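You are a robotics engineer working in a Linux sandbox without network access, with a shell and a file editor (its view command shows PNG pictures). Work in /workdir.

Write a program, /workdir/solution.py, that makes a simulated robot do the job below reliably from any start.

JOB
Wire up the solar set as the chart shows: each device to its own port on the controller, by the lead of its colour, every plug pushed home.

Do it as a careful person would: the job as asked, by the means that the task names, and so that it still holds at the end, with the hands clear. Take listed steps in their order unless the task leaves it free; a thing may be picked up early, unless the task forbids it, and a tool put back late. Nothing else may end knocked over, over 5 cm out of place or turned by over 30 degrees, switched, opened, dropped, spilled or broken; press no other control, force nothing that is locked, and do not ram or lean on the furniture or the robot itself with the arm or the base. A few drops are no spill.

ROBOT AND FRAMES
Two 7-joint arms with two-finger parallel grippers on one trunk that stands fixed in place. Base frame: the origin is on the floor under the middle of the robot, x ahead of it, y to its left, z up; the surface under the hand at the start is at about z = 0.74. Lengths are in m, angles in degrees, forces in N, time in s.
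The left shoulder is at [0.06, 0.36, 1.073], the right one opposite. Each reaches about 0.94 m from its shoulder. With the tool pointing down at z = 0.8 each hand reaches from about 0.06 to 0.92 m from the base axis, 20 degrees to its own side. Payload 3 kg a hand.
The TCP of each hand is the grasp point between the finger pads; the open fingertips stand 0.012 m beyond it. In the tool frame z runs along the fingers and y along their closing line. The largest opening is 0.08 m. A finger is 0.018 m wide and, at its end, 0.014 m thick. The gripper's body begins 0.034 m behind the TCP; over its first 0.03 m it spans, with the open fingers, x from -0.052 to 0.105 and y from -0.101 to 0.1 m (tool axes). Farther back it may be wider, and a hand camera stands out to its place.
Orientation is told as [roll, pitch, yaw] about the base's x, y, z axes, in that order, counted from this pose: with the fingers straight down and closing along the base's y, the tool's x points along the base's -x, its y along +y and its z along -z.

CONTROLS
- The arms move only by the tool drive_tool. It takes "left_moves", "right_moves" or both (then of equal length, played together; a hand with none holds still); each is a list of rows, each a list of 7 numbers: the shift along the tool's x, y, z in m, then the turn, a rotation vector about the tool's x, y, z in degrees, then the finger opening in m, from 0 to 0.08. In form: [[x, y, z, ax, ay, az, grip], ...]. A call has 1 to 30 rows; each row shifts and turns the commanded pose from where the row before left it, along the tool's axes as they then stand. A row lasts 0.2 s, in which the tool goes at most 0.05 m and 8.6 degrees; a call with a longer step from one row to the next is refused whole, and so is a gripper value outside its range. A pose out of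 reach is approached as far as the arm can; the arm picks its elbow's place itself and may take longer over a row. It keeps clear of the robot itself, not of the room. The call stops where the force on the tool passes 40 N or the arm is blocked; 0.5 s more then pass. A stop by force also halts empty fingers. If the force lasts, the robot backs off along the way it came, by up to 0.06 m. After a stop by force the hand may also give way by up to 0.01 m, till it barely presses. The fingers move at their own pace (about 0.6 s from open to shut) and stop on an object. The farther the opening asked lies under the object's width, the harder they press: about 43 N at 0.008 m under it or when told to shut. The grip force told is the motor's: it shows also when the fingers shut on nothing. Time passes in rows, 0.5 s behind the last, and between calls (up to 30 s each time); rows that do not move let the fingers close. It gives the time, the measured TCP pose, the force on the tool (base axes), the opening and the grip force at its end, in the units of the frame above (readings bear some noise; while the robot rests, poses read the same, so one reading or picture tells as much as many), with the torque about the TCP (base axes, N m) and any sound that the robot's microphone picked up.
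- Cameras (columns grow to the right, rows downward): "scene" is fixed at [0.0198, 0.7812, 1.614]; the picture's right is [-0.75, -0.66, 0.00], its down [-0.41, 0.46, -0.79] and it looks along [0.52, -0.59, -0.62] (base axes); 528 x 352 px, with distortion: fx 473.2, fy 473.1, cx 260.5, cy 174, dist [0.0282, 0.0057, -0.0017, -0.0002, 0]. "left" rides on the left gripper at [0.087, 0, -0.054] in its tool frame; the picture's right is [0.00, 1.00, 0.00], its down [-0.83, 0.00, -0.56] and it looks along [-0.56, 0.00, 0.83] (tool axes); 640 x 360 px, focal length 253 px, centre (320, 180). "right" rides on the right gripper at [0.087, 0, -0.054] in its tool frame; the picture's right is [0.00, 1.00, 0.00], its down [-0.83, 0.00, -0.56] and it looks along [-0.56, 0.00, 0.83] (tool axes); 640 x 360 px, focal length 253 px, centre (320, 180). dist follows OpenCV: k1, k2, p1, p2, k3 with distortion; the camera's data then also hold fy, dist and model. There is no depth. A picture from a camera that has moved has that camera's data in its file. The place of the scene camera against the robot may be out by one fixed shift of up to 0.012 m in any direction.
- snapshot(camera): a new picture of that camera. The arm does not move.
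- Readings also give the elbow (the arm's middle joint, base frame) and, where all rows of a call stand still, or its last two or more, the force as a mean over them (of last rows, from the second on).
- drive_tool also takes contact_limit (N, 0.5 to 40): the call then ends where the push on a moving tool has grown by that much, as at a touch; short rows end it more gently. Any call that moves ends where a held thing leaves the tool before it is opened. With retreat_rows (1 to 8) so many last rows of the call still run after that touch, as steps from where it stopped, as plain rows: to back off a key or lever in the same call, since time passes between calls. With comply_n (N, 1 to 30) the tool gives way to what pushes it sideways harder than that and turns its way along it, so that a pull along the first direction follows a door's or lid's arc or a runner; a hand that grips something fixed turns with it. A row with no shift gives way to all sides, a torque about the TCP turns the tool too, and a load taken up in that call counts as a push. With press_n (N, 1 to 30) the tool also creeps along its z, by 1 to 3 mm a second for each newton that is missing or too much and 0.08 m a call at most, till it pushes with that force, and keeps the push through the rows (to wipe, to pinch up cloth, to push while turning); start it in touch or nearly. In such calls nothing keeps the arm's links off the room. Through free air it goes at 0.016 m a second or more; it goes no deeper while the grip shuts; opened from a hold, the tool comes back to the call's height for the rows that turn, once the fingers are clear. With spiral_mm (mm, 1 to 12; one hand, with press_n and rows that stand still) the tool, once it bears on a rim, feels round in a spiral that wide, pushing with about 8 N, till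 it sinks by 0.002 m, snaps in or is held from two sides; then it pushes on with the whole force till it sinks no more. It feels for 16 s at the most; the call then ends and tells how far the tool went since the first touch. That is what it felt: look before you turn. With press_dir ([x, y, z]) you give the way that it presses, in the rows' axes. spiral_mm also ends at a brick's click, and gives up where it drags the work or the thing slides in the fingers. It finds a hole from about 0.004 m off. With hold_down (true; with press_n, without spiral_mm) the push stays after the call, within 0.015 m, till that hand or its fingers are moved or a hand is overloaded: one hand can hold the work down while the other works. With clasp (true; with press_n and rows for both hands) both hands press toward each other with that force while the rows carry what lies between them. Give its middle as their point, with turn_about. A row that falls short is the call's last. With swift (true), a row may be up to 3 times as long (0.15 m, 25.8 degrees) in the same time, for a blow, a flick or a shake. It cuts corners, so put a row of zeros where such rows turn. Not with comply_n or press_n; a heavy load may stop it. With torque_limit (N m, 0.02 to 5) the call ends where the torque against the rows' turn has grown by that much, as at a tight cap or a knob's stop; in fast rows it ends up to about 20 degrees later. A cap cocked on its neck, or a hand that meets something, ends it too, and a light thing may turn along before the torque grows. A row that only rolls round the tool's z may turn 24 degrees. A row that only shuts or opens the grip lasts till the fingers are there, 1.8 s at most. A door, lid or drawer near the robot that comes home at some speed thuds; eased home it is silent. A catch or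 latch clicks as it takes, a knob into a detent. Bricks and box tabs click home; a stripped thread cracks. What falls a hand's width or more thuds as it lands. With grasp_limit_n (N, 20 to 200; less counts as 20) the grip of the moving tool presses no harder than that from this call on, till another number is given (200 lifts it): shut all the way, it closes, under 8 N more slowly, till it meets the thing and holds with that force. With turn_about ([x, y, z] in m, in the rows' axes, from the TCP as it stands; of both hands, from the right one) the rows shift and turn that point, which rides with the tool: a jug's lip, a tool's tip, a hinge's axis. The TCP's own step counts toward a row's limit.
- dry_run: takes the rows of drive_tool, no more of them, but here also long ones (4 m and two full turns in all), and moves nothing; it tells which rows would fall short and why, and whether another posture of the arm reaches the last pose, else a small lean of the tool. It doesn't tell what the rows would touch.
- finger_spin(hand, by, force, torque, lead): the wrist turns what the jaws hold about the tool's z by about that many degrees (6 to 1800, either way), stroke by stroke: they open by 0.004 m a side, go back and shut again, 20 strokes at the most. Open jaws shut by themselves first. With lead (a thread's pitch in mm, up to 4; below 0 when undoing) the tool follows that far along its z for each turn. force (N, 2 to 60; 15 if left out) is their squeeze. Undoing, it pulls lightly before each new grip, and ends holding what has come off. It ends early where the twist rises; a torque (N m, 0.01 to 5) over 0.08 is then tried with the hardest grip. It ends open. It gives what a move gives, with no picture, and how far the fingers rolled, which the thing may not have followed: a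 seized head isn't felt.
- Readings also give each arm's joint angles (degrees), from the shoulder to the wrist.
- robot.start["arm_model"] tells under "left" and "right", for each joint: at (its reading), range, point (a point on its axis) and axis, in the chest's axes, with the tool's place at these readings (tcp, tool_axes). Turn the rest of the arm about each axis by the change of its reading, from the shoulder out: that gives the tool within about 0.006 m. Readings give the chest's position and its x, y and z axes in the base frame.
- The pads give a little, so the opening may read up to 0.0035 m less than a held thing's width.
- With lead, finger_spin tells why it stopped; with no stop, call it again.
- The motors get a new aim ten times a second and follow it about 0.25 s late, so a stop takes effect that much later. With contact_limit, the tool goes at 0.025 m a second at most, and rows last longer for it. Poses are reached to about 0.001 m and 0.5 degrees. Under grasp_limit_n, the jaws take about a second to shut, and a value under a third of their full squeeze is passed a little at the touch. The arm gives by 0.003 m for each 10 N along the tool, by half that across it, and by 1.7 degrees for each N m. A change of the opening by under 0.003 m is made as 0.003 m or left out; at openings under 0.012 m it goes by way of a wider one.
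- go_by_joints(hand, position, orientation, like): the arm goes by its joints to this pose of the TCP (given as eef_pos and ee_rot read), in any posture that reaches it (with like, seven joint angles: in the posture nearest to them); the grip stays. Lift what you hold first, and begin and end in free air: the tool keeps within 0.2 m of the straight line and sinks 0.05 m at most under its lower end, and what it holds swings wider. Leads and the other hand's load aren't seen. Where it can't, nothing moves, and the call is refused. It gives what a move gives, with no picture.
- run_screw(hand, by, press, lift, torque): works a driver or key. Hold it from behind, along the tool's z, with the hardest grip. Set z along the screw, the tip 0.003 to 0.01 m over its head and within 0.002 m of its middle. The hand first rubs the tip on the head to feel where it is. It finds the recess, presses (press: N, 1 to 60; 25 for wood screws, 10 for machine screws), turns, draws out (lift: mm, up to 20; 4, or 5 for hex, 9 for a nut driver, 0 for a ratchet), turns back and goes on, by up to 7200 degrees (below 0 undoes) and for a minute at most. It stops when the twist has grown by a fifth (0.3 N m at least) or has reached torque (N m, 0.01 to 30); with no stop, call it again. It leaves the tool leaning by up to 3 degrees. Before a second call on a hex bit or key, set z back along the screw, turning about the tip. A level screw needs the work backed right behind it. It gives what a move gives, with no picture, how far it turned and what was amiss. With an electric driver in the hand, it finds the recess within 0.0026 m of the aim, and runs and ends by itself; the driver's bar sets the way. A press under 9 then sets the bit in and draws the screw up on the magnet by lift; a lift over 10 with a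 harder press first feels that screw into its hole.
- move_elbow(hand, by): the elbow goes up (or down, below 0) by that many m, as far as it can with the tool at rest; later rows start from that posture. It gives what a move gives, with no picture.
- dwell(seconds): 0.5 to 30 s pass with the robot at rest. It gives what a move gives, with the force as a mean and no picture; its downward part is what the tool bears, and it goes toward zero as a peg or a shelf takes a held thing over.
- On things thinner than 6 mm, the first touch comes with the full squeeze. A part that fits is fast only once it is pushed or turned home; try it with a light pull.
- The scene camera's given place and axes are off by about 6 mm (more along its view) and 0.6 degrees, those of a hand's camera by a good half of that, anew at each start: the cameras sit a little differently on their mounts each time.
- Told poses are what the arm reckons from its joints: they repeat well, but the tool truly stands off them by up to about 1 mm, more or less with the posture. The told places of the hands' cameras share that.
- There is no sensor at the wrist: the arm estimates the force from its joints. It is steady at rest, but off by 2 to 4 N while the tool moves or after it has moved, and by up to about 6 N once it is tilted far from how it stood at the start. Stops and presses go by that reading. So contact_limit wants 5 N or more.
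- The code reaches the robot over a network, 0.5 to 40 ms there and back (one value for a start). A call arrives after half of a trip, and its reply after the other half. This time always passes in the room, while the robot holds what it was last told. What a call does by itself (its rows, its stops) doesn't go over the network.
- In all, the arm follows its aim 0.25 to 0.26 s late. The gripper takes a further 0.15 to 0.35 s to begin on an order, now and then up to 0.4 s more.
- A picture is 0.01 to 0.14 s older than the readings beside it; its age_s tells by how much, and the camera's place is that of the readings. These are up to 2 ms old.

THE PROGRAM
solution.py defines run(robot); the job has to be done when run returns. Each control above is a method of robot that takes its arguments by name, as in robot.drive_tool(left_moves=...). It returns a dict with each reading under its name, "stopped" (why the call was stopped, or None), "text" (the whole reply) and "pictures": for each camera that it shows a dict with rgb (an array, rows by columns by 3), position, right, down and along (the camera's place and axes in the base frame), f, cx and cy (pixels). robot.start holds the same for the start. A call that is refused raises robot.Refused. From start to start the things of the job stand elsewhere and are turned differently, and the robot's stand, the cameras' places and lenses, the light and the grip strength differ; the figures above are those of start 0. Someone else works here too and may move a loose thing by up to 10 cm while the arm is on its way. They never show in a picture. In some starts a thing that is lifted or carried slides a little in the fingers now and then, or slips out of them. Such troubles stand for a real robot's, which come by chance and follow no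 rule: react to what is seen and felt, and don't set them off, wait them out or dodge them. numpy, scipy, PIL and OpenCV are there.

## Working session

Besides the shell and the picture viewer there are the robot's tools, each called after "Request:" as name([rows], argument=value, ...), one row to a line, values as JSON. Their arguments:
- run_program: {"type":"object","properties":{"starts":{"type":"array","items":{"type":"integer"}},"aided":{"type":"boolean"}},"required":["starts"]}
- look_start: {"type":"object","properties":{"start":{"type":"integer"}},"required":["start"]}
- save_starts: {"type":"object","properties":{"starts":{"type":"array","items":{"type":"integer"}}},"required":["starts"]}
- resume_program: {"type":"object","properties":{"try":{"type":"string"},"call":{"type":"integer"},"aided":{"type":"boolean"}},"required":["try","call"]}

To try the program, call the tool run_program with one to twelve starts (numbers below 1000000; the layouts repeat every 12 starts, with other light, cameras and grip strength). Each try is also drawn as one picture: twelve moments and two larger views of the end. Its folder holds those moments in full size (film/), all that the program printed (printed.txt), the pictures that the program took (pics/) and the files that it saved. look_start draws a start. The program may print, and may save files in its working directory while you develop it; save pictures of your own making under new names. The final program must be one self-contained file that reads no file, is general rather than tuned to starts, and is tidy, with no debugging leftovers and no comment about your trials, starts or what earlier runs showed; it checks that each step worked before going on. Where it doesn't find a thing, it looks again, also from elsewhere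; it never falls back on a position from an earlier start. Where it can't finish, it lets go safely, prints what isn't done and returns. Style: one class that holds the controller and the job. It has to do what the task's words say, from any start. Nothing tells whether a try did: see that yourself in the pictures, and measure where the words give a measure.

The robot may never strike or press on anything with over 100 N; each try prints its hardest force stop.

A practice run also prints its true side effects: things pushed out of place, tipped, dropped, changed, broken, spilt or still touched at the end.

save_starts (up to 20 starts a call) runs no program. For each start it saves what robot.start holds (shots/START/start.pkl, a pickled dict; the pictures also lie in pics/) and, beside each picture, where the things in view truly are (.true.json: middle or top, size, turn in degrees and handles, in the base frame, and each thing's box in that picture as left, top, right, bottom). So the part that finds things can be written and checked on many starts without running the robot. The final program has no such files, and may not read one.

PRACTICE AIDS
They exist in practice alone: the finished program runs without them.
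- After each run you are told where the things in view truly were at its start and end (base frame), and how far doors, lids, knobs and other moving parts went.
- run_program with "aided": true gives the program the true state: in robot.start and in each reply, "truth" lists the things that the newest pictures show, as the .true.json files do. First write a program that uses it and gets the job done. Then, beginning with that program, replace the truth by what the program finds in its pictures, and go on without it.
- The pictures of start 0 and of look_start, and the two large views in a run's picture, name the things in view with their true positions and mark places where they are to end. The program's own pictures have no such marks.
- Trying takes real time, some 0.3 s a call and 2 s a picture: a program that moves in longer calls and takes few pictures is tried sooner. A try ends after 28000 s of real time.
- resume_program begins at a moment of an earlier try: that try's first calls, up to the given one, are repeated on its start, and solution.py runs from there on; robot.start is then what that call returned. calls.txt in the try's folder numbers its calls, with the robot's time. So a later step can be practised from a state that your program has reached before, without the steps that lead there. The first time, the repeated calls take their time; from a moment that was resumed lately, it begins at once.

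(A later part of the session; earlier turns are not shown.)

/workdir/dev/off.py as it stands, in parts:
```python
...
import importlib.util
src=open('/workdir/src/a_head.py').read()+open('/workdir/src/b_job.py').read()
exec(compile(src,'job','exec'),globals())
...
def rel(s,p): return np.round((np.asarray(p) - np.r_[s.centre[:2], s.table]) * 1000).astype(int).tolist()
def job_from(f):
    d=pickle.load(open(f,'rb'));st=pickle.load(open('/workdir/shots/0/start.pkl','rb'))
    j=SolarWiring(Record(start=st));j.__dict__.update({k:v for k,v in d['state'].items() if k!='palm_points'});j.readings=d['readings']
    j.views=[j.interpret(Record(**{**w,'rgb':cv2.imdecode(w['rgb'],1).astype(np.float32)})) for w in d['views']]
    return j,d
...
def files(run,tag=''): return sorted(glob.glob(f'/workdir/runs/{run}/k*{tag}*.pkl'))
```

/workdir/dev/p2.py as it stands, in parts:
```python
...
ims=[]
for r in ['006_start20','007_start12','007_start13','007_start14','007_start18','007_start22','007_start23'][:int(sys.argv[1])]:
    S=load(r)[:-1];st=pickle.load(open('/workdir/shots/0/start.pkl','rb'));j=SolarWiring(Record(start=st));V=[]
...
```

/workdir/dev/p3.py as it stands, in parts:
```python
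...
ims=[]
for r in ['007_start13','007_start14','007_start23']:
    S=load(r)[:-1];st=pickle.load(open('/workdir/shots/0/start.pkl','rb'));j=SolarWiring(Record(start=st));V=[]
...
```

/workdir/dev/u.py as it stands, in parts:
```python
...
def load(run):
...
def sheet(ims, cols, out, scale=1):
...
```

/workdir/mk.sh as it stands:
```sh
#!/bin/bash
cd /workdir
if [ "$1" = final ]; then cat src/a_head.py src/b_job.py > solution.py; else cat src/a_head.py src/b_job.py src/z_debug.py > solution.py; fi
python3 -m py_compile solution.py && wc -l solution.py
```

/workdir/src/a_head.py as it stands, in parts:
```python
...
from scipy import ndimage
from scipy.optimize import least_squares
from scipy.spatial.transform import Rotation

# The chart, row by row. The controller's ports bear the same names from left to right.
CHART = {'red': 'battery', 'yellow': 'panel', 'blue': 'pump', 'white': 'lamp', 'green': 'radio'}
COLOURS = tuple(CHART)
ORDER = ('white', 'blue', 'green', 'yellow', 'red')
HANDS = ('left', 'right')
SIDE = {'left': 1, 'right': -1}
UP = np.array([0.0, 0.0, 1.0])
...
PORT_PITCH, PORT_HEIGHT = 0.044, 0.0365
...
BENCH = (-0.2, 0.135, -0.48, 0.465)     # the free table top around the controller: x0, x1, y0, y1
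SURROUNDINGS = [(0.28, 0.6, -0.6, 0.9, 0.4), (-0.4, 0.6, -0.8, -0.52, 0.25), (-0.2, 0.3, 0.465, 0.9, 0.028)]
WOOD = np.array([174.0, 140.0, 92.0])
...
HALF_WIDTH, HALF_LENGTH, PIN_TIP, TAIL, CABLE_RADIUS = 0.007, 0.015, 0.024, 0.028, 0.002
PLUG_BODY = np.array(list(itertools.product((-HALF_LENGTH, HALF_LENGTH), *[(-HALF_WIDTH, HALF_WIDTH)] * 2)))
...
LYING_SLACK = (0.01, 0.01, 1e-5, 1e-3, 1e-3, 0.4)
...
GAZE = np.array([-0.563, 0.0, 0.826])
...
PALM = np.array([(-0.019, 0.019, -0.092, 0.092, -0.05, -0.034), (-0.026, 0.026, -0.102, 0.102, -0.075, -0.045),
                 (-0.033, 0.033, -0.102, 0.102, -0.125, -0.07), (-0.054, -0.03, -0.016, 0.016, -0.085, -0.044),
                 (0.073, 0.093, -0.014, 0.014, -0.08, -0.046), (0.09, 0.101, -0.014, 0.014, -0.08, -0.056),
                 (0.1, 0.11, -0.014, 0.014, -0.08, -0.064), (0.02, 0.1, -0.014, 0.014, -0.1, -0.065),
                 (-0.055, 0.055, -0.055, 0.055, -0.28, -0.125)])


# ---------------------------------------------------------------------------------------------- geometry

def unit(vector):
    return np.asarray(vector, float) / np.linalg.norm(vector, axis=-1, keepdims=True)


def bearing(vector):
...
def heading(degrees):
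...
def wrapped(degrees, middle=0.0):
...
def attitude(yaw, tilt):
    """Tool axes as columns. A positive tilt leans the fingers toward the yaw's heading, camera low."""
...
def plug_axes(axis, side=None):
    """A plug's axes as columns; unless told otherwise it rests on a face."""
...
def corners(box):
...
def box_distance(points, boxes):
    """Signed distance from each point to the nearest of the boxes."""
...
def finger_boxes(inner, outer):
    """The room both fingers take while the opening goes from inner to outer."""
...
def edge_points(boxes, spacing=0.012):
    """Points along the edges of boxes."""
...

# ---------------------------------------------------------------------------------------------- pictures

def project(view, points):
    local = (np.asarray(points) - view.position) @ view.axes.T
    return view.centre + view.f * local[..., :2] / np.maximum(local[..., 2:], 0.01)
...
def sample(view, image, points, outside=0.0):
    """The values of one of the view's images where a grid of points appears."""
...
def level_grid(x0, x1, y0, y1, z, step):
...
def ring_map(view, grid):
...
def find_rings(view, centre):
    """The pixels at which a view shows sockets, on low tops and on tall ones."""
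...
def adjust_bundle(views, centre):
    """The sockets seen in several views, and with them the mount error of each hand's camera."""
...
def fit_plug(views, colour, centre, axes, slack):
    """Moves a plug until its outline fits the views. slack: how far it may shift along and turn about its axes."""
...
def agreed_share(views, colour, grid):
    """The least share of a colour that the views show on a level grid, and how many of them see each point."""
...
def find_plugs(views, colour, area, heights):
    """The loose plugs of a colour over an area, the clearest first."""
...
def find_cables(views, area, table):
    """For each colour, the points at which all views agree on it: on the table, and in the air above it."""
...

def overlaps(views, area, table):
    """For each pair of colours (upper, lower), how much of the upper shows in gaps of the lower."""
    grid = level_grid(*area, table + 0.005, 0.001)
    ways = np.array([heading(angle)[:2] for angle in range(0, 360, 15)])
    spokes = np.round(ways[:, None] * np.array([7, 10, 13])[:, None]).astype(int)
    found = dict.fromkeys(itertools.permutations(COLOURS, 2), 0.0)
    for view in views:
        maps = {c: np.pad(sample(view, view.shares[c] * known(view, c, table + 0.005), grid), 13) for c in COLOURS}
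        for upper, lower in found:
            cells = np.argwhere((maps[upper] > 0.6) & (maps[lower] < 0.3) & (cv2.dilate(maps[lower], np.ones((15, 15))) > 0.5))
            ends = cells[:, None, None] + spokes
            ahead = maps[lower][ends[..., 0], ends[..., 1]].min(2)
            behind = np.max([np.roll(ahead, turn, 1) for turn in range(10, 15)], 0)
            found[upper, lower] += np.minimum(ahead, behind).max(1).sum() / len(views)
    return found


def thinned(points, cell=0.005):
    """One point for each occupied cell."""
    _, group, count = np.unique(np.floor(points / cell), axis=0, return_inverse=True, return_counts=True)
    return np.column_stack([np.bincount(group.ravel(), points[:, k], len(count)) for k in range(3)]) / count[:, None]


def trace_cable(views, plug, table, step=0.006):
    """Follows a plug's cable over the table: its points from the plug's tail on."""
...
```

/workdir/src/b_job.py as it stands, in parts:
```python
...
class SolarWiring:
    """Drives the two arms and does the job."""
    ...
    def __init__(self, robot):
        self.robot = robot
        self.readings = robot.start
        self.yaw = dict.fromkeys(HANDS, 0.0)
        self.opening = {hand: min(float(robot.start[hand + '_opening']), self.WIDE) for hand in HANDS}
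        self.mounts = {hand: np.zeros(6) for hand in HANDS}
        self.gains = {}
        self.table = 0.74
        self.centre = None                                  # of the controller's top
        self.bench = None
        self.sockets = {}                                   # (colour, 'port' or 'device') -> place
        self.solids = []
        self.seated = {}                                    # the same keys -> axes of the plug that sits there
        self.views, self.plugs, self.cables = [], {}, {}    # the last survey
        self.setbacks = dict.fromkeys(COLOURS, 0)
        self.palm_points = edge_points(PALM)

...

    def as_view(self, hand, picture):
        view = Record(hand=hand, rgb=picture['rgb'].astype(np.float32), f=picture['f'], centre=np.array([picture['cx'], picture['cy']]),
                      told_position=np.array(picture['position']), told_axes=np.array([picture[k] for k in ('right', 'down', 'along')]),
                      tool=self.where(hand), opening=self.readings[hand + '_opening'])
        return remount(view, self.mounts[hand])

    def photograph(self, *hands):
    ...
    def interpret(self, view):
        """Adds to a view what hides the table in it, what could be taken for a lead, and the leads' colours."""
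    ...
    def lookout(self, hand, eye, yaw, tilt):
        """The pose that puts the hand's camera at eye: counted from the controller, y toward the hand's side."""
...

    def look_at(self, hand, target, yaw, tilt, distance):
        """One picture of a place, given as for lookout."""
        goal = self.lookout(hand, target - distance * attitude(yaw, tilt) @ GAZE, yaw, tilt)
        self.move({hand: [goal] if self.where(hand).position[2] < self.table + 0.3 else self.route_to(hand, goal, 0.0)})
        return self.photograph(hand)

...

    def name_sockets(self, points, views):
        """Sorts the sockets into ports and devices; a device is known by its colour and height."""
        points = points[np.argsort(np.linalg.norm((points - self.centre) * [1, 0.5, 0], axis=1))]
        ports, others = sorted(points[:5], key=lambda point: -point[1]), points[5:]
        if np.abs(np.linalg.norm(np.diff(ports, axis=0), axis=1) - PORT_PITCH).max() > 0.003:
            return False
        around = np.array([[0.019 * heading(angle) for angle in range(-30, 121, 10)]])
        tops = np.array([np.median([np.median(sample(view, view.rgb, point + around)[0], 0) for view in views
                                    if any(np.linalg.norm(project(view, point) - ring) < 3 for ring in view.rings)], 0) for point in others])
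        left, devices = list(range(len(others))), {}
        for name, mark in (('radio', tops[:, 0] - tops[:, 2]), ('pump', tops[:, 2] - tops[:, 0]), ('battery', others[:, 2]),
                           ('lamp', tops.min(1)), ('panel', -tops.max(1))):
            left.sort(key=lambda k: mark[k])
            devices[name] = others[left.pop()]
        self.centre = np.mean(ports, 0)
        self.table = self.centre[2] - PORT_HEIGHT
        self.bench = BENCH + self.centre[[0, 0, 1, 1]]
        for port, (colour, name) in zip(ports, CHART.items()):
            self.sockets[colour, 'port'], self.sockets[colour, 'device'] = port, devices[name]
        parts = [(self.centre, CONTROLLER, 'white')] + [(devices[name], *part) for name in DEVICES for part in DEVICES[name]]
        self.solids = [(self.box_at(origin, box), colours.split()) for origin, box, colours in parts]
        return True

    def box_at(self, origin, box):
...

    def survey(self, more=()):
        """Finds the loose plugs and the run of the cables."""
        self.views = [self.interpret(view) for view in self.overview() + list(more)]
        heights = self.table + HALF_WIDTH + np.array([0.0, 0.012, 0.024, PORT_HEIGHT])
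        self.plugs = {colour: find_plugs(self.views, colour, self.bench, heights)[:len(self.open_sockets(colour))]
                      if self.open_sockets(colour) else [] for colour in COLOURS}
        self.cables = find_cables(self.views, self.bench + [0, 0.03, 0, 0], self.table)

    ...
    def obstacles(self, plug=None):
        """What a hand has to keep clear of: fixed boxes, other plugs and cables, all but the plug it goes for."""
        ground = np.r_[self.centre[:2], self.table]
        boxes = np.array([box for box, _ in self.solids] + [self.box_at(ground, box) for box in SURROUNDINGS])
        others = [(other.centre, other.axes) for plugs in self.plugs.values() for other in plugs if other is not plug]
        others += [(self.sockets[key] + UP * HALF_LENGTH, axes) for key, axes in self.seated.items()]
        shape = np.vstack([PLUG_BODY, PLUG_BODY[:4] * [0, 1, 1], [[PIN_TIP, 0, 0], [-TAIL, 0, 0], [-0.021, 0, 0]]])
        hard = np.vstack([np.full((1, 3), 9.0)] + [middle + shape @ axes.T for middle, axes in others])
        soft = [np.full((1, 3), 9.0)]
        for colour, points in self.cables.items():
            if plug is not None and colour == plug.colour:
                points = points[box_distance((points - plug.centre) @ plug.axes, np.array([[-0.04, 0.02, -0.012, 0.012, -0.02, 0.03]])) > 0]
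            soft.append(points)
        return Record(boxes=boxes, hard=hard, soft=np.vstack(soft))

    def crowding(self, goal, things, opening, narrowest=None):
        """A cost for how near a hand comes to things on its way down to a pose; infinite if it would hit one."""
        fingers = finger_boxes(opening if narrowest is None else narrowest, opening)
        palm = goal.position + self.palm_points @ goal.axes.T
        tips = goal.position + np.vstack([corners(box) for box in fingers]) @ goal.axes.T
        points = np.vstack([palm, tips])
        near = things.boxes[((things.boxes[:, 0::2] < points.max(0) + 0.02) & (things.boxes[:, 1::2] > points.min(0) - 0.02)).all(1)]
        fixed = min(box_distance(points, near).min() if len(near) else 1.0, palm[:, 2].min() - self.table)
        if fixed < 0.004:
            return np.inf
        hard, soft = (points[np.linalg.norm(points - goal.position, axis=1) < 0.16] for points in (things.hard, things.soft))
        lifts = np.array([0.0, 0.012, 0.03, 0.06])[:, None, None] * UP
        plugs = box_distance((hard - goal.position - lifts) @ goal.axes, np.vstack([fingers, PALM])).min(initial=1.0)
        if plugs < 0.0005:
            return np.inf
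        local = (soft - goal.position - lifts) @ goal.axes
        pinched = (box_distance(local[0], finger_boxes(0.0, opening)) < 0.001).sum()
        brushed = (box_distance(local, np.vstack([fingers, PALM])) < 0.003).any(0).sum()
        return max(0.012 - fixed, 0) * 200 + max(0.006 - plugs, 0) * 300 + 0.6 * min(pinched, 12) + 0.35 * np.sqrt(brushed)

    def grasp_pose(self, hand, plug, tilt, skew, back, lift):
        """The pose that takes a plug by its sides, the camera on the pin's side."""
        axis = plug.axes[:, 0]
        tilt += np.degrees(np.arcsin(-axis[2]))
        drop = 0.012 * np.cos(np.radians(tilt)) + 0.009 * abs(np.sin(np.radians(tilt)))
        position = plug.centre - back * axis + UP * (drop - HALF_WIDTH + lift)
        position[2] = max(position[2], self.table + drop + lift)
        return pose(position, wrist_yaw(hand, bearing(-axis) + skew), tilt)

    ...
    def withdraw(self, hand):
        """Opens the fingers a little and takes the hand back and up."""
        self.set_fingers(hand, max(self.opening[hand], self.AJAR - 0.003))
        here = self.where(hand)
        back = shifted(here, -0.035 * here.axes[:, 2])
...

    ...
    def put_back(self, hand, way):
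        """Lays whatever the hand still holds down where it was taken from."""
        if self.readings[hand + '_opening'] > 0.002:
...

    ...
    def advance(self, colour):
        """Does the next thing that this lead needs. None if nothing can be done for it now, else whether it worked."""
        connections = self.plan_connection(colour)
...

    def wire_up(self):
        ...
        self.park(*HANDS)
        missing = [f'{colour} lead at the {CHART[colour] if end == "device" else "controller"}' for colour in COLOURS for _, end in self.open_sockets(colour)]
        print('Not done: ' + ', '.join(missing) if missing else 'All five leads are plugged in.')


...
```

```bash
cd /workdir/dev; cat > o1.py <<'E'
from off import *
from u import load
import os
if not os.path.exists('first.pkl'):
    J={}
    for r in ['006_start20','007_start12','007_start13','007_start14','007_start18','007_start22','007_start23']:
        S=load(r)[:-1];st=pickle.load(open('/workdir/shots/0/start.pkl','rb'));j=SolarWiring(Record(start=st));V=[]
        m,X=pickle.load(open('cal.pkl','rb'))[r];j.centre=X[:5].mean(0)+0.004
        for p in S:
            j.readings=p['read'];v=j.as_view(p['cam'],p);v.rings=find_rings(v,j.centre);V.append(v)
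        j.mounts,pts=adjust_bundle(V,j.centre);j.name_sockets(pts,V)
        d=dict(state={k:v for k,v in j.__dict__.items() if k not in('robot','views','readings')},truth=None,readings=S[3]['read'],views=[{**w.__dict__,'rgb':cv2.imencode('.png',w.rgb.astype(np.uint8))[1]} for w in V[:4]])
        pickle.dump(d,open(f'/workdir/runs/{r}/k0000_survey.pkl','wb'))
    open('first.pkl','w')
ims=[]
for r in sys.argv[1:]:
    j,d=job_from(files(r,'survey')[0]);t=time.time()
    o=overlaps(j.views,j.bench,j.table);t=time.time()-t
    heights=j.table+HALF_WIDTH+np.array([0.0,0.012,0.024,PORT_HEIGHT])
    print(r,{a[0]+'>'+b[0]:round(v,1) for (a,b),v in o.items() if v>0.3},f'{t:.1f}s',[len(find_plugs(j.views,c,j.bench,heights)) for c in COLOURS])
    v=min(j.views,key=lambda w:abs(w.position[1]-j.centre[1]-0.29))
    g=level_grid(j.centre[0]-0.2,j.centre[0]+0.1,j.centre[1]+0.05,j.centre[1]+0.45,j.table+0.004,0.0009)
    im=np.ascontiguousarray(sample(v,v.rgb,g)[::-1,::-1,::-1]).astype(np.uint8);cv2.putText(im,r,(5,15),0,0.5,(0,255,255),1);ims.append(im)
sheet(ims,4,'a')
E
python3 o1.py 006_start20 007_start12 007_start13 007_start14 007_start18 007_start22 007_start23 008_start0 008_start2 008_start8 008_start10
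```

```text
006_start20 {'r>g': np.float32(9.4), 'b>g': np.float32(11.7), 'g>r': np.float32(7.8), 'g>b': np.float32(13.9)} 0.5s [2, 2, 2, 2, 2]
007_start12 {'r>g': np.float32(0.7), 'y>r': np.float32(0.4), 'w>r': np.float32(1.6), 'w>y': np.float32(2.9), 'g>r': np.float32(2.1)} 0.4s [2, 2, 2, 2, 2]
007_start13 {'r>b': np.float32(0.7), 'y>w': np.float32(24.5), 'b>r': np.float32(4.5), 'b>w': np.float32(1.2), 'w>y': np.float32(23.5), 'w>b': np.float32(0.6)} 0.4s [2, 2, 2, 2, 2]
007_start14 {'r>b': np.float32(8.8), 'r>g': np.float32(0.5), 'b>r': np.float32(23.1), 'b>w': np.float32(1.2), 'w>r': np.float32(0.5), 'w>b': np.float32(1.5)} 0.4s [2, 2, 2, 2, 2]
007_start18 {'y>w': np.float32(17.5), 'w>y': np.float32(3.7), 'w>b': np.float32(1.0)} 0.4s [2, 2, 2, 2, 2]
007_start22 {'r>g': np.float32(19.5), 'y>w': np.float32(4.4), 'g>r': np.float32(21.0)} 0.4s [2, 2, 2, 2, 2]
007_start23 {'r>w': np.float32(5.6), 'b>w': np.float32(0.8), 'w>b': np.float32(0.4)} 0.4s [2, 2, 2, 2, 2]
008_start0 {'r>g': np.float32(0.7), 'y>r': np.float32(0.4), 'b>w': np.float32(4.4), 'w>r': np.float32(3.5), 'w>y': np.float32(5.2), 'w>b': np.float32(5.9), 'g>r': np.float32(4.6)} 0.4s [2, 2, 2, 2, 2]
008_start2 {'r>b': np.float32(6.7), 'r>g': np.float32(2.8), 'b>r': np.float32(23.8), 'w>r': np.float32(0.5), 'w>g': np.float32(0.8), 'g>r': np.float32(0.3), 'g>w': np.float32(0.4)} 0.3s [2, 3, 2, 2, 2]
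008_start8 {'r>y': np.float32(2.2), 'r>w': np.float32(0.4), 'r>g': np.float32(13.2), 'y>r': np.float32(1.7), 'y>w': np.float32(0.6), 'b>g': np.float32(13.6), 'g>r': np.float32(12.9), 'g>b': np.float32(22.3), 'g>w': np.float32(1.7)} 0.4s [2, 2, 2, 2, 2]
008_start10 {'r>w': np.float32(21.1), 'r>g': np.float32(19.4), 'y>r': np.float32(0.3), 'y>w': np.float32(5.1), 'b>w': np.float32(10.5), 'w>r': np.float32(1.3), 'w>b': np.float32(66.5), 'g>r': np.float32(17.1)} 0.4s [2, 2, 2, 2, 2]
```

View /workdir/v/a.png

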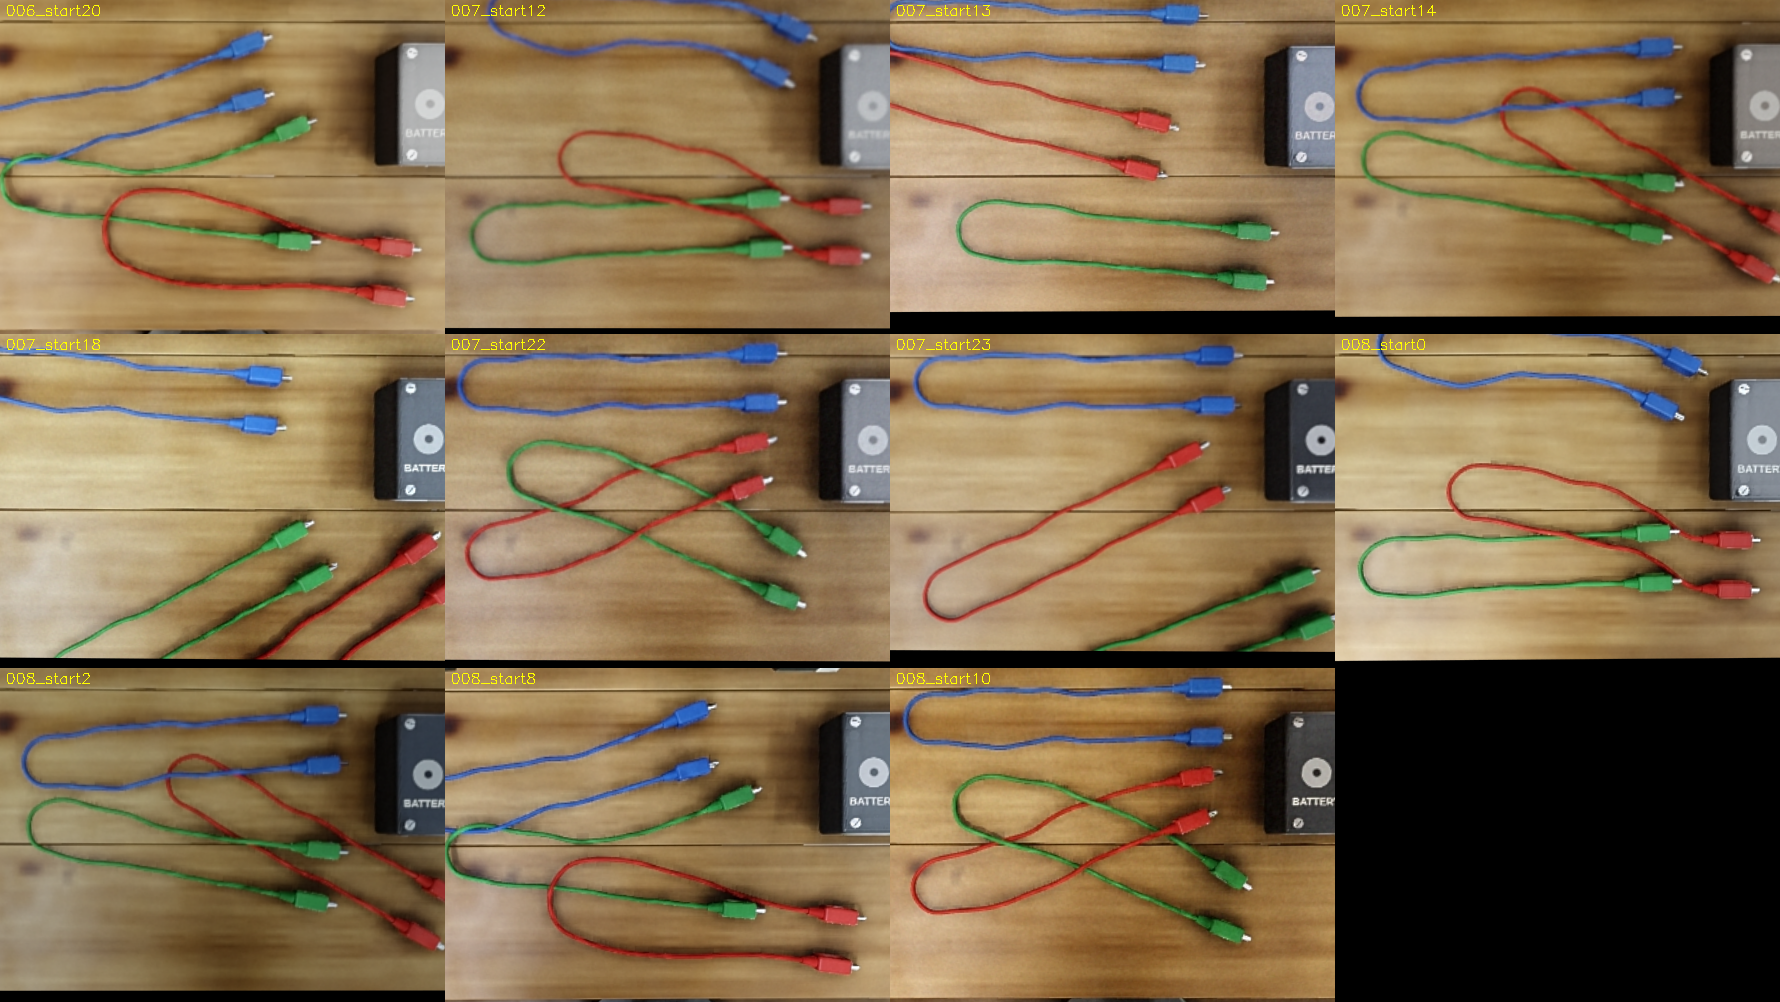

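```bash
cd /workdir; python3 - <<'E'
s=open('src/a_head.py').read()
s=s[:s.index("def overlaps")]+s[s.index("def thinned(points"):]
open('src/a_head.py','w').write(s)
E
cd dev; cat > o2.py <<'E'
from off import *
ims=[]
for r in sys.argv[1:]:
    j,d=job_from(files(r,'survey')[0]);t=time.time()
    heights=j.table+HALF_WIDTH+np.array([0.0,0.012,0.024,PORT_HEIGHT]);out={}
    v=min(j.views,key=lambda w:abs(w.position[1]-j.centre[1]-0.29))
    g=level_grid(j.centre[0]-0.2,j.centre[0]+0.1,j.centre[1]+0.05,j.centre[1]+0.5,j.table+0.004,0.001)
    im=np.ascontiguousarray(sample(v,v.rgb,g)[::-1,::-1,::-1]).astype(np.uint8);cv2.putText(im,r,(5,15),0,0.5,(0,255,255),1)
    for c in COLOURS:
        for p in find_plugs(j.views,c,j.bench,heights)[:2]:
            T=trace_cable(j.views,p,j.table)
            for x in T: cv2.circle(im,(int((j.centre[1]+0.5-x[1])*1000),int((j.centre[0]+0.1-x[0])*1000)),1,(255,255,255),-1)
            T=np.vstack([T[:-1]+(T[1:]-T[:-1])*k/6 for k in range(6)])[None]+[0,0,0.001]
            if not T.size: continue
            for o in COLOURS:
                if o!=c:
                    e=np.clip(agreed_share(j.views,o,T)[0]-agreed_share(j.views,c,T)[0],0,1).sum()
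                    out[o[0]+'>'+c[0]]=out.get(o[0]+'>'+c[0],0)+float(e)
    print(r,{k:round(v,1) for k,v in out.items() if v>0.2});ims.append(im)
sheet(ims,4,'a')
E
python3 o2.py 006_start20 007_start12 007_start13 007_start14 007_start18 007_start22 007_start23 008_start0 008_start2 008_start8 008_start10
```

```text
006_start20 {'g>b': 4.5, 'r>g': 2.5, 'b>g': 6.5}
007_start12 {'r>g': 6.2}
007_start13 {'y>w': 8.0}
007_start14 {'b>r': 4.7, 'g>r': 5.1}
007_start18 {}
007_start22 {'g>r': 7.6, 'r>g': 4.4}
007_start23 {'g>y': 0.6}
008_start0 {'r>g': 4.8}
008_start2 {'b>r': 12.8, 'g>r': 8.9}
008_start8 {'g>b': 3.7, 'r>g': 3.3, 'b>g': 8.9}
008_start10 {'g>r': 9.0, 'y>w': 0.7, 'r>g': 5.9}
```

View /workdir/v/a.png

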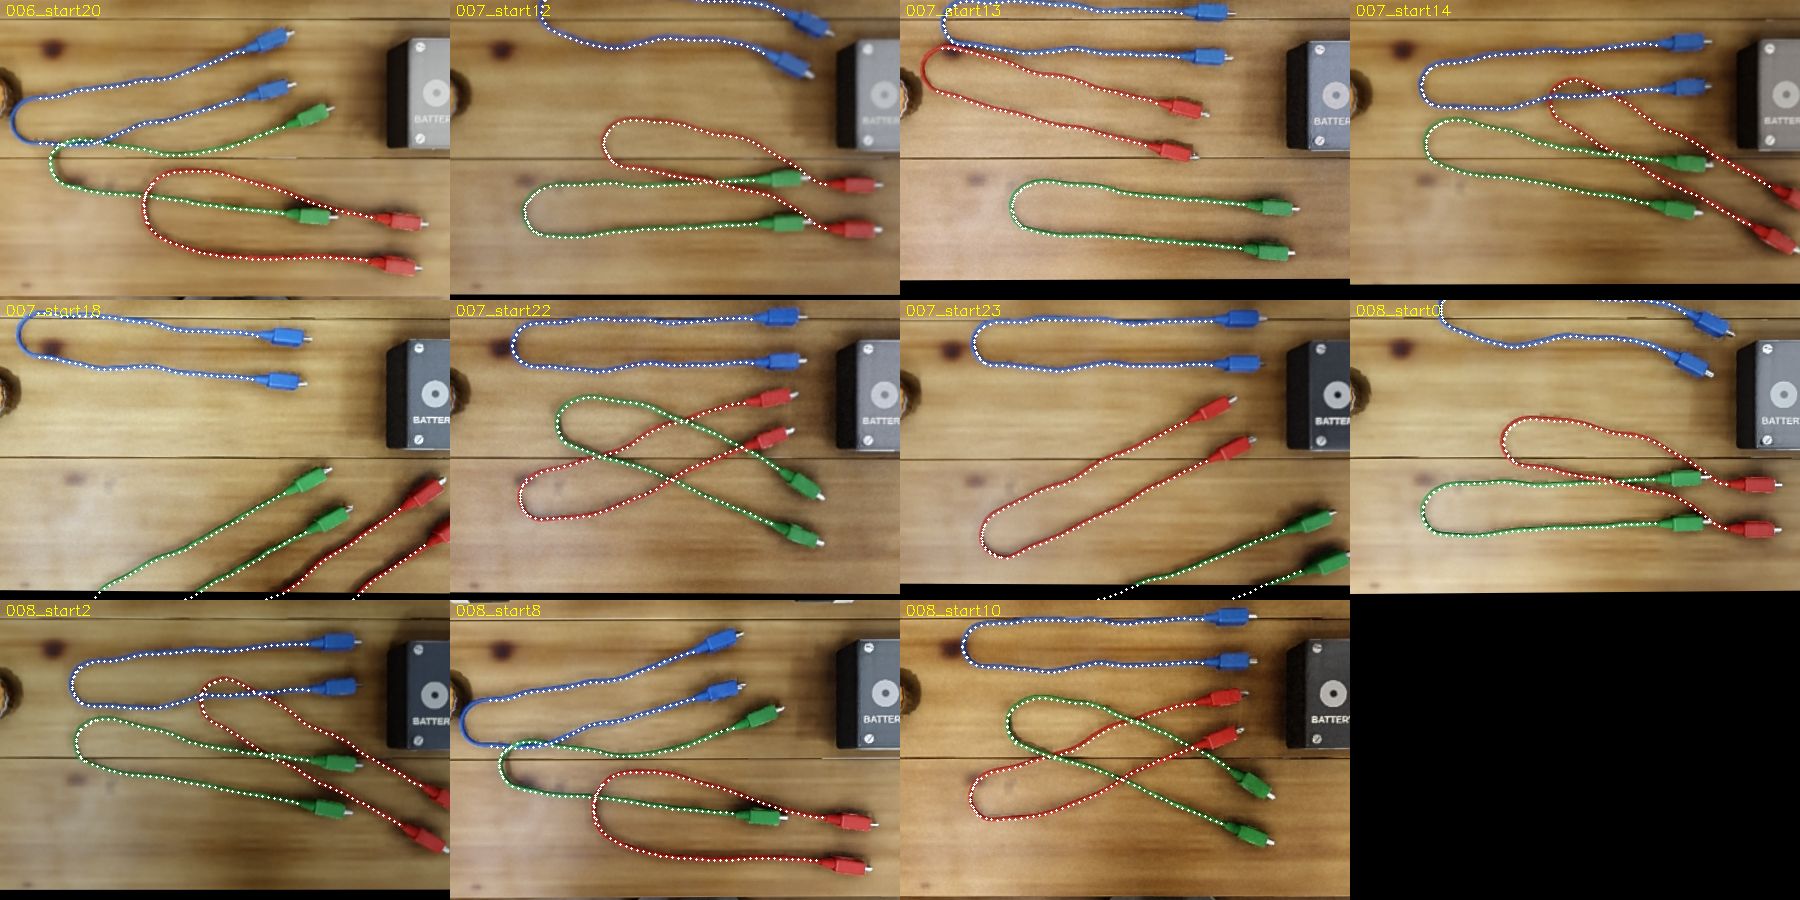

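```bash
cd /workdir; cp -r src src_v1; python3 - <<'E'
s=open('src/a_head.py').read()
s=s.replace("from scipy.optimize import least_squares\n","from scipy.optimize import least_squares\nfrom scipy.sparse.csgraph import shortest_path\nfrom scipy.spatial.distance import cdist\n")
s=s.replace("ORDER = ('white', 'blue', 'green', 'yellow', 'red')","ORDER = ('white', 'green', 'blue', 'red', 'yellow')     # so that no lead comes to lie over a socket still to be used")
s=s.replace("SURROUNDINGS = [(0.28, 0.6, -0.6, 0.9, 0.4), (-0.4, 0.6, -0.8, -0.52, 0.25), (-0.2, 0.3, 0.465, 0.9, 0.028)]",
"SURROUNDINGS = [(0.28, 0.6, -0.6, 0.9, 0.4), (-0.9, 0.6, -0.8, -0.53, 0.315), (-0.2, 0.3, 0.465, 0.9, 0.028)]")
s=s.replace('''                 (-0.055, 0.055, -0.055, 0.055, -0.28, -0.125)])
''','''                 (-0.055, 0.055, -0.055, 0.055, -0.28, -0.125)])
HAND_ENDS = np.array([(0.0, 0.0, 0.0), (0.0, 0.085, -0.06), (0.0, -0.085, -0.06), (0.09, 0.0, -0.07)])

# An arm: balls around its elbow, forearm, wrist and flange, and the joint angles in which it works freely.
ARM_RADII = np.array([0.125, 0.105, 0.08, 0.06])
FREE_RANGE = np.array([(-164, 164), (-99, 99), (-164, 164), (32, 174), (-164, 164), (-20, 179), (-209, 119)])
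POSTURES = np.array([(20 - swivel, 40, swivel, 105, bend, 45, roll)
                     for swivel in (-60, -30, 0, 30, 60) for bend in (-45, 45) for roll in (-160, -45, 70)], float)
''')
s=s.replace('''

# ---------------------------------------------------------------------------------------------- pictures
''','''

def arm_chain(model, joints):
    """For rows of joint angles: the joints' pivots and axes, the TCP and the tool's axes."""
    turn, shift = np.tile(np.eye(3), (len(joints), 1, 1)), np.asarray(model['chest'])
    pivots, axes = [], []
    for point, axis, angle in zip(model['point'], model['axis'], np.radians(joints - model['at']).T):
        pivots.append(turn @ point + shift)
        axes.append(turn @ axis)
        turn = turn @ Rotation.from_rotvec(np.outer(angle, axis)).as_matrix()
        shift = pivots[-1] - turn @ point
    return Record(pivots=np.stack(pivots, 1), axes=np.stack(axes, 1), tcp=turn @ model['tcp'] + shift, tool=turn @ model['tool_axes'].T)


def steer(model, joints, goal, rounds):
    """Takes rows of joint angles toward a pose by the least joint travel, as the arm does by itself."""
    for _ in range(rounds):
        arm = arm_chain(model, joints)
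        error = np.hstack([goal.position - arm.tcp, 0.3 * Rotation.from_matrix(goal.axes @ arm.tool.transpose(0, 2, 1)).as_rotvec()])
        slopes = np.concatenate([np.cross(arm.axes, arm.tcp[:, None] - arm.pivots), 0.3 * arm.axes], 2)
        step = np.degrees(slopes @ np.linalg.solve(slopes.transpose(0, 2, 1) @ slopes + 1e-4 * np.eye(6), error[..., None]))[..., 0]
        joints = np.clip(joints + step / np.maximum(np.abs(step).max(1, keepdims=True) / 25, 1), *model['range'].T)
    return joints


def cheapest(options, surcharge, count, limit=1000):
    """The few cheapest options, once a surcharge that is slow to work out is added to their costs."""
    best = []
    for option in sorted(options, key=lambda each: each.cost)[:limit]:
        if option.cost == np.inf or (len(best) == count and option.cost > best[-1].cost):
            break
        option.cost += surcharge(option)
        if option.cost < np.inf:
            best = sorted(best + [option], key=lambda each: each.cost)[:count]
    return best


# ---------------------------------------------------------------------------------------------- pictures
''')
s=s.replace('''def thinned(points''','''def thinned(points''')
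s+='''

def covered_lengths(views, plugs, table):
    """For each colour, over how many millimetres it hides the cables of these plugs."""
    lengths = dict.fromkeys(COLOURS, 0.0)
    for plug in plugs:
        run = trace_cable(views, plug, table)
        fine = np.linspace(run, np.vstack([run[1:], run[-1:]]), 6, endpoint=False) + 0.001 * UP
        own = agreed_share(views, plug.colour, fine)[0]
        for colour in COLOURS:
            lengths[colour] += np.clip(agreed_share(views, colour, fine)[0] - own, 0, 1).sum()
    return lengths


def cable_sections(points, start):
    """Clear, fairly level stretches of a cable: where each is, how far from start along the cable, and which way start lies."""
    points = np.vstack([start, points])
    gaps = cdist(points, points)
    lengths = shortest_path(gaps * (1 + (gaps / 0.02) ** 4), directed=False, indices=0)
    sections = []
    for k in np.argsort(lengths)[1:]:
        near = gaps[k] < 0.016
        if near.sum() > 4 and all(np.linalg.norm(points[k] - other.point) > 0.01 for other in sections):
            middle = points[near].mean(0)
            _, spread, ways = np.linalg.svd(points[near] - middle)
            way = ways[0] * np.sign((points[near] - middle) @ ways[0] @ -lengths[near] or 1.0)
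            if spread[0] > 2 * spread[1] and abs(way[2]) < 0.6:
                sections.append(Record(point=middle, length=lengths[k], way=heading(bearing(way))))
    return sections
'''
open('src/a_head.py','w').write(s)

b=open('src/b_job.py').read()
looking=b[b.index("    def as_view("):b.index("    def look_at(")]
naming=b[b.index("    def name_sockets("):b.index("    def survey(")]
open('/tmp/looking.txt','w').write(looking);open('/tmp/naming.txt','w').write(naming)
E
cat > /tmp/p1.txt <<'E'


# ---------------------------------------------------------------------------------------------- poses

def pose(position, yaw, tilt):
    return Record(position=np.array(position, float), yaw=float(yaw), tilt=float(tilt), axes=attitude(yaw, tilt))


def shifted(start, shift):
    return pose(start.position + shift, start.yaw, start.tilt)


def raised(start, height):
    return shifted(start, UP * max(height - start.position[2], 0.0))


def overreach(hand, position, axes):
    """By how much a pose lies beyond the arm's easy reach, and the level way back toward the shoulder."""
    back = np.array([0.06, 0.36 * SIDE[hand], 1.073]) - position + 0.207 * axes[:, 2]
    along = back @ axes[:, 2]
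    return np.hypot(along, np.linalg.norm(back - along * axes[:, 2]) - 0.088) - 0.67, unit(back * [1, 1, 0])


def within_reach(hand, goal):
    for _ in range(4):
        excess, back = overreach(hand, goal.position, goal.axes)
        goal = shifted(goal, back * max(excess, 0.0))
    return goal


def strain(hand, goal):
    """A cost for poses near the end of the arm's reach."""
    excess = overreach(hand, goal.position, goal.axes)[0]
    return np.inf if excess > 0.03 else max(excess + 0.02, 0.0) * 30


def course(hand, route, step, turn):
    """Evenly spaced poses along a route, after its first one."""
    poses = []
    for start, goal in zip(route, route[1:]):
        shift, swing = goal.position - start.position, np.array([wrapped(goal.yaw - start.yaw), goal.tilt - start.tilt])
        count = int(max(np.linalg.norm(shift) / step, np.linalg.norm(swing) / turn)) + 1
        inner = [pose(start.position + shift * k / count, *([start.yaw, start.tilt] + swing * k / count)) for k in range(1, count)]
        poses += [within_reach(hand, each) if np.linalg.norm(swing) > 15 else each for each in inner] + [goal]
    return poses


def rows_through(start, poses, opening):
    """Rows for drive_tool that lead from start through the poses."""
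    rows = []
    for before, after in zip([start] + poses, poses):
        shift, swing = after.position - before.position, Rotation.from_matrix(before.axes.T @ after.axes).as_rotvec()
        count = int(max(np.linalg.norm(shift) / 0.049, np.degrees(np.linalg.norm(swing)) / 8.5)) + 1
        for k in range(count):
            axes = before.axes @ Rotation.from_rotvec(swing * k / count).as_matrix()
            rows.append((axes.T @ shift / count).tolist() + (np.degrees(swing) / count).tolist() + [opening])
    return rows


def finger_drop(tilt):
    """How far below the TCP the fingers' lowest corner is."""
    return 0.012 * np.cos(np.radians(tilt)) + 0.009 * abs(np.sin(np.radians(tilt)))


def as_held(plug, grasp):
    """A plug's middle and axis in the tool frame, once the fingers have shut on it and lined it up."""
    flat = np.array([1.0, 0.0, 1.0])
    return Record(centre=(plug.centre - grasp.position) @ grasp.axes * flat, axis=unit(plug.axes[:, 0] @ grasp.axes * flat))


def upright_over(socket, held, yaw, height=0.0):
    """The pose in which a held plug points straight down, its tip at a height over the socket."""
    tilt = np.degrees(np.arctan2(held.axis[0], held.axis[2]))
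    return pose(socket + UP * height - attitude(yaw, tilt) @ (held.centre + PIN_TIP * held.axis), yaw, tilt)


class SolarWiring:
    """Drives the two arms and does the job.

    A plug is taken by its sides with the hand leaning back over its cable. The hand then leans the other way, which
    points the pin down, and pushes it in. A plug that can't be taken like that is first laid somewhere better.
    """

    WIDE, AJAR = 0.08, 0.03         # finger openings: to look, and around a plug
    TRAVEL, CARRY = 0.235, 0.16     # heights of the TCP over the table: empty, and with a plug
    SPAN = 0.38                     # how far apart a lead's plugs may be laid
    SNAG = 14                       # the pull, in N, at which a move among the cables ends

    def __init__(self, robot):
        self.robot = robot
        self.readings = robot.start
        self.arms = {hand: {name: np.array(value) for name, value in robot.start['arm_model'][hand].items()}
                     | {'chest': robot.start['chest position']} for hand in HANDS}
        self.opening = {hand: min(float(robot.start[hand + '_opening']), self.WIDE) for hand in HANDS}
        self.mounts = {hand: np.zeros(6) for hand in HANDS}
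        self.gains = {}
        self.table = 0.74
        self.centre = None                                  # of the controller's top
        self.bench = None
        self.sockets = {}                                   # (colour, 'port' or 'device') -> place
        self.solids = []
        self.seated = {}                                    # the same keys -> axes of the plug that sits there
        self.views, self.plugs, self.cables = [], {}, {}    # the last survey
        self.setbacks = dict.fromkeys(COLOURS, 0)
        self.failures = []                                  # poses in which a step didn't work
        self.palm_points = edge_points(PALM)

    # ------------------------------------------------------------------------------------------ moving

    def where(self, hand):
        axes = Rotation.from_euler('xyz', self.readings[hand + '_ee_rot'], degrees=True).as_matrix() @ attitude(0, 0)
        here = pose(self.readings[hand + '_eef_pos'], bearing(axes[:, 1]) - 90, np.degrees(np.arctan2(-axes[2, 0], -axes[2, 2])))
        here.axes = axes
        return here

    def is_at(self, hand, goal, margin):
        here = self.where(hand)
        turn = Rotation.from_matrix(here.axes.T @ goal.axes).magnitude()
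        return np.linalg.norm(here.position - goal.position) < margin and turn < 10 * margin

    def move(self, routes, step=0.045, **options):
        """Leads one hand or both through their lists of poses. True if they arrived."""
        rows = {hand: rows_through(self.where(hand), course(hand, [self.where(hand)] + goals, step, 8.0), self.opening[hand])
                for hand, goals in routes.items()}
        count = max(len(each) for each in rows.values()) + 1
        for hand in rows:
            rows[hand] += [[0.0] * 6 + [self.opening[hand]]] * (count - len(rows[hand]))
        for first in range(0, count, 30):
            self.readings = self.robot.drive_tool(**{hand + '_moves': rows[hand][first:first + 30] for hand in rows}, **options)
            if self.readings['stopped']:
                return False
        return all(self.is_at(hand, goals[-1], 0.008) for hand, goals in routes.items())

    def feel(self, hand, goals, limit=SNAG, step=0.02):
        """Moves slowly, and no further once something resists."""
        return self.move({hand: goals}, step, contact_limit=limit)

    def rest(self):
        self.readings = self.robot.dwell(seconds=0.5)

    def set_fingers(self, hand, opening):
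        self.opening[hand] = opening
        self.readings = self.robot.drive_tool(**{hand + '_moves': [[0.0] * 6 + [opening]] * 4})
        return self.readings[hand + '_opening']

    def above(self, hand, goal, height):
        return within_reach(hand, raised(goal, self.table + height))

    def fixed_boxes(self):
        ground = np.r_[self.centre[:2], self.table]
        return np.array([box for box, _ in self.solids] + [self.box_at(ground, box) for box in SURROUNDINGS])

    def posture_for(self, hand, route):
        """The joint angles with which an arm best begins a route, and a cost for the limits and things it comes near."""
        model, now, boxes = self.arms[hand], np.array(self.readings[hand + '_joint angles']), self.fixed_boxes()
        tall = boxes[boxes[:, 5] > self.table + self.CARRY]

        def closeness(arm, floor):
            elbow, wrist, flange = arm.pivots[:, 3], arm.pivots[:, 4], arm.pivots[:, 6]
            links = box_distance(np.stack([elbow, (elbow + wrist) / 2, wrist, flange], 1), boxes) - ARM_RADII
            ends = arm.tcp[:, None] + HAND_ENDS @ arm.tool.transpose(0, 2, 1)
            gap = np.hstack([links, box_distance(ends, tall) - 0.03, ends[..., 2] - floor]).min(1)
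            return (np.maximum(0.03 - gap, 0) / 0.012) ** 2 + 20 * np.maximum(1.15 - elbow[:, 2], 0)

        first = joints = steer(model, np.vstack([now, POSTURES]), route[0], 16)
        swing = np.max([closeness(arm_chain(model, now + share * (first - now)), self.table + self.CARRY)
                        for share in np.linspace(0.15, 0.85, 6)], 0)
        worst = 0.0
        for goal in route[:1] + course(hand, route, 0.09, 25):
            joints = steer(model, joints, goal, 3)
            arm, margin = arm_chain(model, joints), np.minimum(joints - FREE_RANGE[:, 0], FREE_RANGE[:, 1] - joints).min(1)
            miss = np.linalg.norm(arm.tcp - goal.position, axis=1) + 0.1 * np.linalg.norm(arm.tool - goal.axes, axis=(1, 2))
            worst = np.maximum(worst, closeness(arm, 0.0) + (np.maximum(20 - margin, 0) / 8) ** 2 + 1000 * miss)
        costs = worst + swing + np.abs(first - now).max(1) / 150
        return first[costs.argmin()], costs.min()

    def swing_to(self, hand, route, joints=None):
        """Takes a raised, empty hand by its joints to the beginning of a route. True if it arrived."""
        joints, goal = self.posture_for(hand, route)[0] if joints is None else joints, route[0]
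        if self.is_at(hand, goal, 0.005) and np.abs(joints - self.readings[hand + '_joint angles']).max() < 10:
            return True
        orientation = Rotation.from_matrix(goal.axes @ attitude(0, 0).T).as_euler('xyz', degrees=True)
        try:
            self.readings = self.robot.go_by_joints(hand=hand, position=goal.position.tolist(), orientation=orientation.tolist(),
                                                    like=joints.tolist())
        except self.robot.Refused:
            return False
        return self.is_at(hand, goal, 0.02)

    def park(self, *hands):
        goals = {hand: pose([0.38, 0.48 * SIDE[hand], 1.14], 0, 0) for hand in hands}
        for hand in sorted(hands, key=lambda each: -SIDE[each] * self.where(each).position[1]):
            if not self.is_at(hand, goals[hand], 0.02):
                self.rise(hand)
                if not self.swing_to(hand, [goals[hand]]):
                    self.move({hand: [goals[hand]]})

    def rise(self, hand):
        """Takes an empty hand up to where it can travel. If a cable hangs on it, it first draws back from under that."""
        for aside in (0.0, 0.04, -0.08, 0.0):
            here = self.where(hand)
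            if here.position[2] > self.table + self.TRAVEL - 0.02 or self.feel(hand, [self.above(hand, here, self.TRAVEL)]):
                return
            self.feel(hand, [shifted(self.where(hand), attitude(here.yaw, 0) @ [0.05, aside, 0.015])])

    # ------------------------------------------------------------------------------------------ looking

E
cat > /tmp/p2.txt <<'E'
    def overview(self, shift=(0.0, 0.0, 0.0)):
        """Four pictures of the table: each hand takes one of its own side and one of the middle."""
        inner, outer = sorted(HANDS, key=lambda hand: SIDE[hand] * (self.where(hand).position[1] - self.centre[1]))
        routes = {hand: [self.lookout(hand, np.add((-0.18, 0.06, 0.28), shift), 0, -8),
                         self.lookout(hand, np.add((-0.04, 0.29, 0.29), shift), 0, -24)] for hand in HANDS}
        routes[outer].reverse()
        for hand in (inner, outer):
            self.rise(hand)
            if not self.swing_to(hand, routes[hand]):
                self.park(hand)
                self.swing_to(hand, routes[hand])
        self.opening = dict.fromkeys(HANDS, self.WIDE)
        views = []
        for stop in range(2):
            self.move({hand: [routes[hand][stop]] for hand in HANDS})
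            views += self.photograph(*HANDS)
        return views

    def find_controller(self):
        """Finds the row of five ports, from further places if the first pictures don't show it."""
        views = [self.as_view(hand, self.robot.start['pictures'][hand]) for hand in HANDS]
        grid = level_grid(0.4, 0.9, -0.5, 0.5, self.table + PORT_HEIGHT, 0.001)
        for x, y in ((0.42, 0.15), (0.36, 0.25), (0.5, 0.12), (None, None)):
            rows = [sum(np.roll(cv2.dilate(ring_map(view, grid), np.ones((5, 5))), round(k * PORT_PITCH * 1000), 1) for k in range(-2, 3))
                    for view in views]
            best = max(rows, key=np.max)
            if best.max() > 4.1:
                self.centre = grid[np.unravel_index(best.argmax(), best.shape)]
                return True
            if x is not None:
                self.move({hand: [pose([x, SIDE[hand] * y - 0.05, 1.05], 0, -10)] for hand in HANDS})
                views = self.photograph(*HANDS)
        return False

    def measure_set(self):
        """Measures the ten sockets and the cameras' mounts together, and tells the devices apart."""
        self.park(*HANDS)
        views = self.overview()
        for spread in (0.0, 0.04, -0.04):
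            for hand, other in (HANDS, HANDS[::-1]):
                stops = [self.lookout(hand, np.array([x, y + spread, 0.0]) - distance * attitude(yaw, tilt) @ GAZE, yaw, tilt)
                         for x, y, yaw, tilt, distance in ((0.1, 0.18, 35, 10, 0.23), (0.05, 0.04, -25, 0, 0.2), (0.08, 0.08, -100, -10, 0.22),
                                                           (0.08, 0.04, -180, -34, 0.23), (0.14, 0.26, -180, -34, 0.21), (0.13, 0.25, -60, -5, 0.21))]
                self.park(other)
                for goal in stops if self.swing_to(hand, [self.above(hand, stops[0], self.TRAVEL)] + stops) else ():
                    self.move({hand: [goal]})
                    views += self.photograph(hand)
                self.move({hand: [self.above(hand, self.where(hand), self.TRAVEL)]})
            for view in views:
                view.rings = getattr(view, 'rings', None) or find_rings(view, self.centre)
            self.mounts, points = adjust_bundle(views, self.centre)
            if len(points) == 2 * len(CHART) and self.name_sockets(points, views):
                return True
        return False

E
cat > /tmp/p3.txt <<'E'
    def survey(self, shift=(0.0, 0.0, 0.0)):
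        """Finds the loose plugs and the run of the cables, and notes any socket that has lost its plug."""
        views = self.overview(shift)
        for key in list(self.seated):
            x, y, z = self.sockets[key]
            if max(ring_map(view, level_grid(x - 0.02, x + 0.02, y - 0.02, y + 0.02, z, 0.001)).max() for view in views) > 0.75:
                del self.seated[key]
        self.views = [self.interpret(view) for view in views]
        heights = self.table + HALF_WIDTH + np.array([0.0, 0.012, 0.024, PORT_HEIGHT])
        self.plugs = {colour: find_plugs(self.views, colour, self.bench, heights)[:len(self.open_sockets(colour))]
                      if self.open_sockets(colour) else [] for colour in COLOURS}
        self.cables = find_cables(self.views, self.bench + [0, 0.03, 0, 0], self.table)

    def open_sockets(self, colour):
        return [(colour, end) for end in ('port', 'device') if (colour, end) not in self.seated]

    # ------------------------------------------------------------------------------------------ planning

    def agenda(self):
        """The leads still to do: one that is begun comes first, one that lies under another waits for that."""
        todo = [colour for colour in ORDER if self.open_sockets(colour)]
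        covered = {colour: covered_lengths(self.views, self.plugs[colour], self.table) for colour in todo}
        return sorted(todo, key=lambda colour: (self.setbacks[colour] // 4, len(self.open_sockets(colour)),
                                                any(covered[colour][other] > covered[other][colour] + 1.5 for other in todo)))

    def obstacles(self, plug=None, cable_stays=True):
        """What a hand has to keep clear of: fixed boxes, other plugs and cables, all but the plug it goes for."""
        others = [(other.centre, other.axes) for plugs in self.plugs.values() for other in plugs if other is not plug]
        others += [(self.sockets[key] + UP * HALF_LENGTH, axes) for key, axes in self.seated.items()]
        shape = np.vstack([PLUG_BODY, PLUG_BODY[:4] * [0, 1, 1], [[PIN_TIP, 0, 0], [-TAIL, 0, 0], [-0.021, 0, 0]]])
        hard = np.vstack([np.full((1, 3), 9.0)] + [middle + shape @ axes.T for middle, axes in others])
        soft = [np.full((1, 3), 9.0)]
        for colour, points in self.cables.items():
            if plug is None or colour != plug.colour:
                soft.append(points)
            elif cable_stays:
                soft.append(points[box_distance((points - plug.centre) @ plug.axes, np.array([[-0.04, 0.02, -0.012, 0.012, -0.02, 0.03]])) > 0])
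        return Record(boxes=self.fixed_boxes(), hard=hard, soft=np.vstack(soft))

    def crowding(self, goal, things, opening, narrowest=2 * HALF_WIDTH):
        """A cost for how near a hand comes to things on its way down to a pose; infinite if it would hit one."""
        fingers = finger_boxes(narrowest, opening)
        palm = goal.position + self.palm_points @ goal.axes.T
        tips = goal.position + np.vstack([corners(box) for box in fingers]) @ goal.axes.T
        points = np.vstack([palm, tips])
        near = things.boxes[((things.boxes[:, 0::2] < points.max(0) + 0.02) & (things.boxes[:, 1::2] > points.min(0) - 0.02)).all(1)]
        fixed = min(box_distance(points, near).min() if len(near) else 1.0, palm[:, 2].min() - self.table)
        if fixed < 0.004:
            return np.inf
        hard, soft = (points[np.linalg.norm(points - goal.position, axis=1) < 0.16] for points in (things.hard, things.soft))
        lifts = np.array([0.0, 0.012, 0.03, 0.06])[:, None, None] * UP
        plugs = box_distance((hard - goal.position - lifts) @ goal.axes, np.vstack([fingers, PALM])).min(initial=1.0)
        if plugs < 0.0005:
            return np.inf
        local = (soft - goal.position - lifts) @ goal.axes
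        pinched = (box_distance(local[0], finger_boxes(0.0, opening)) < 0.001).sum()
        brushed = (box_distance(local, np.vstack([fingers, PALM])) < 0.003).any(0).sum()
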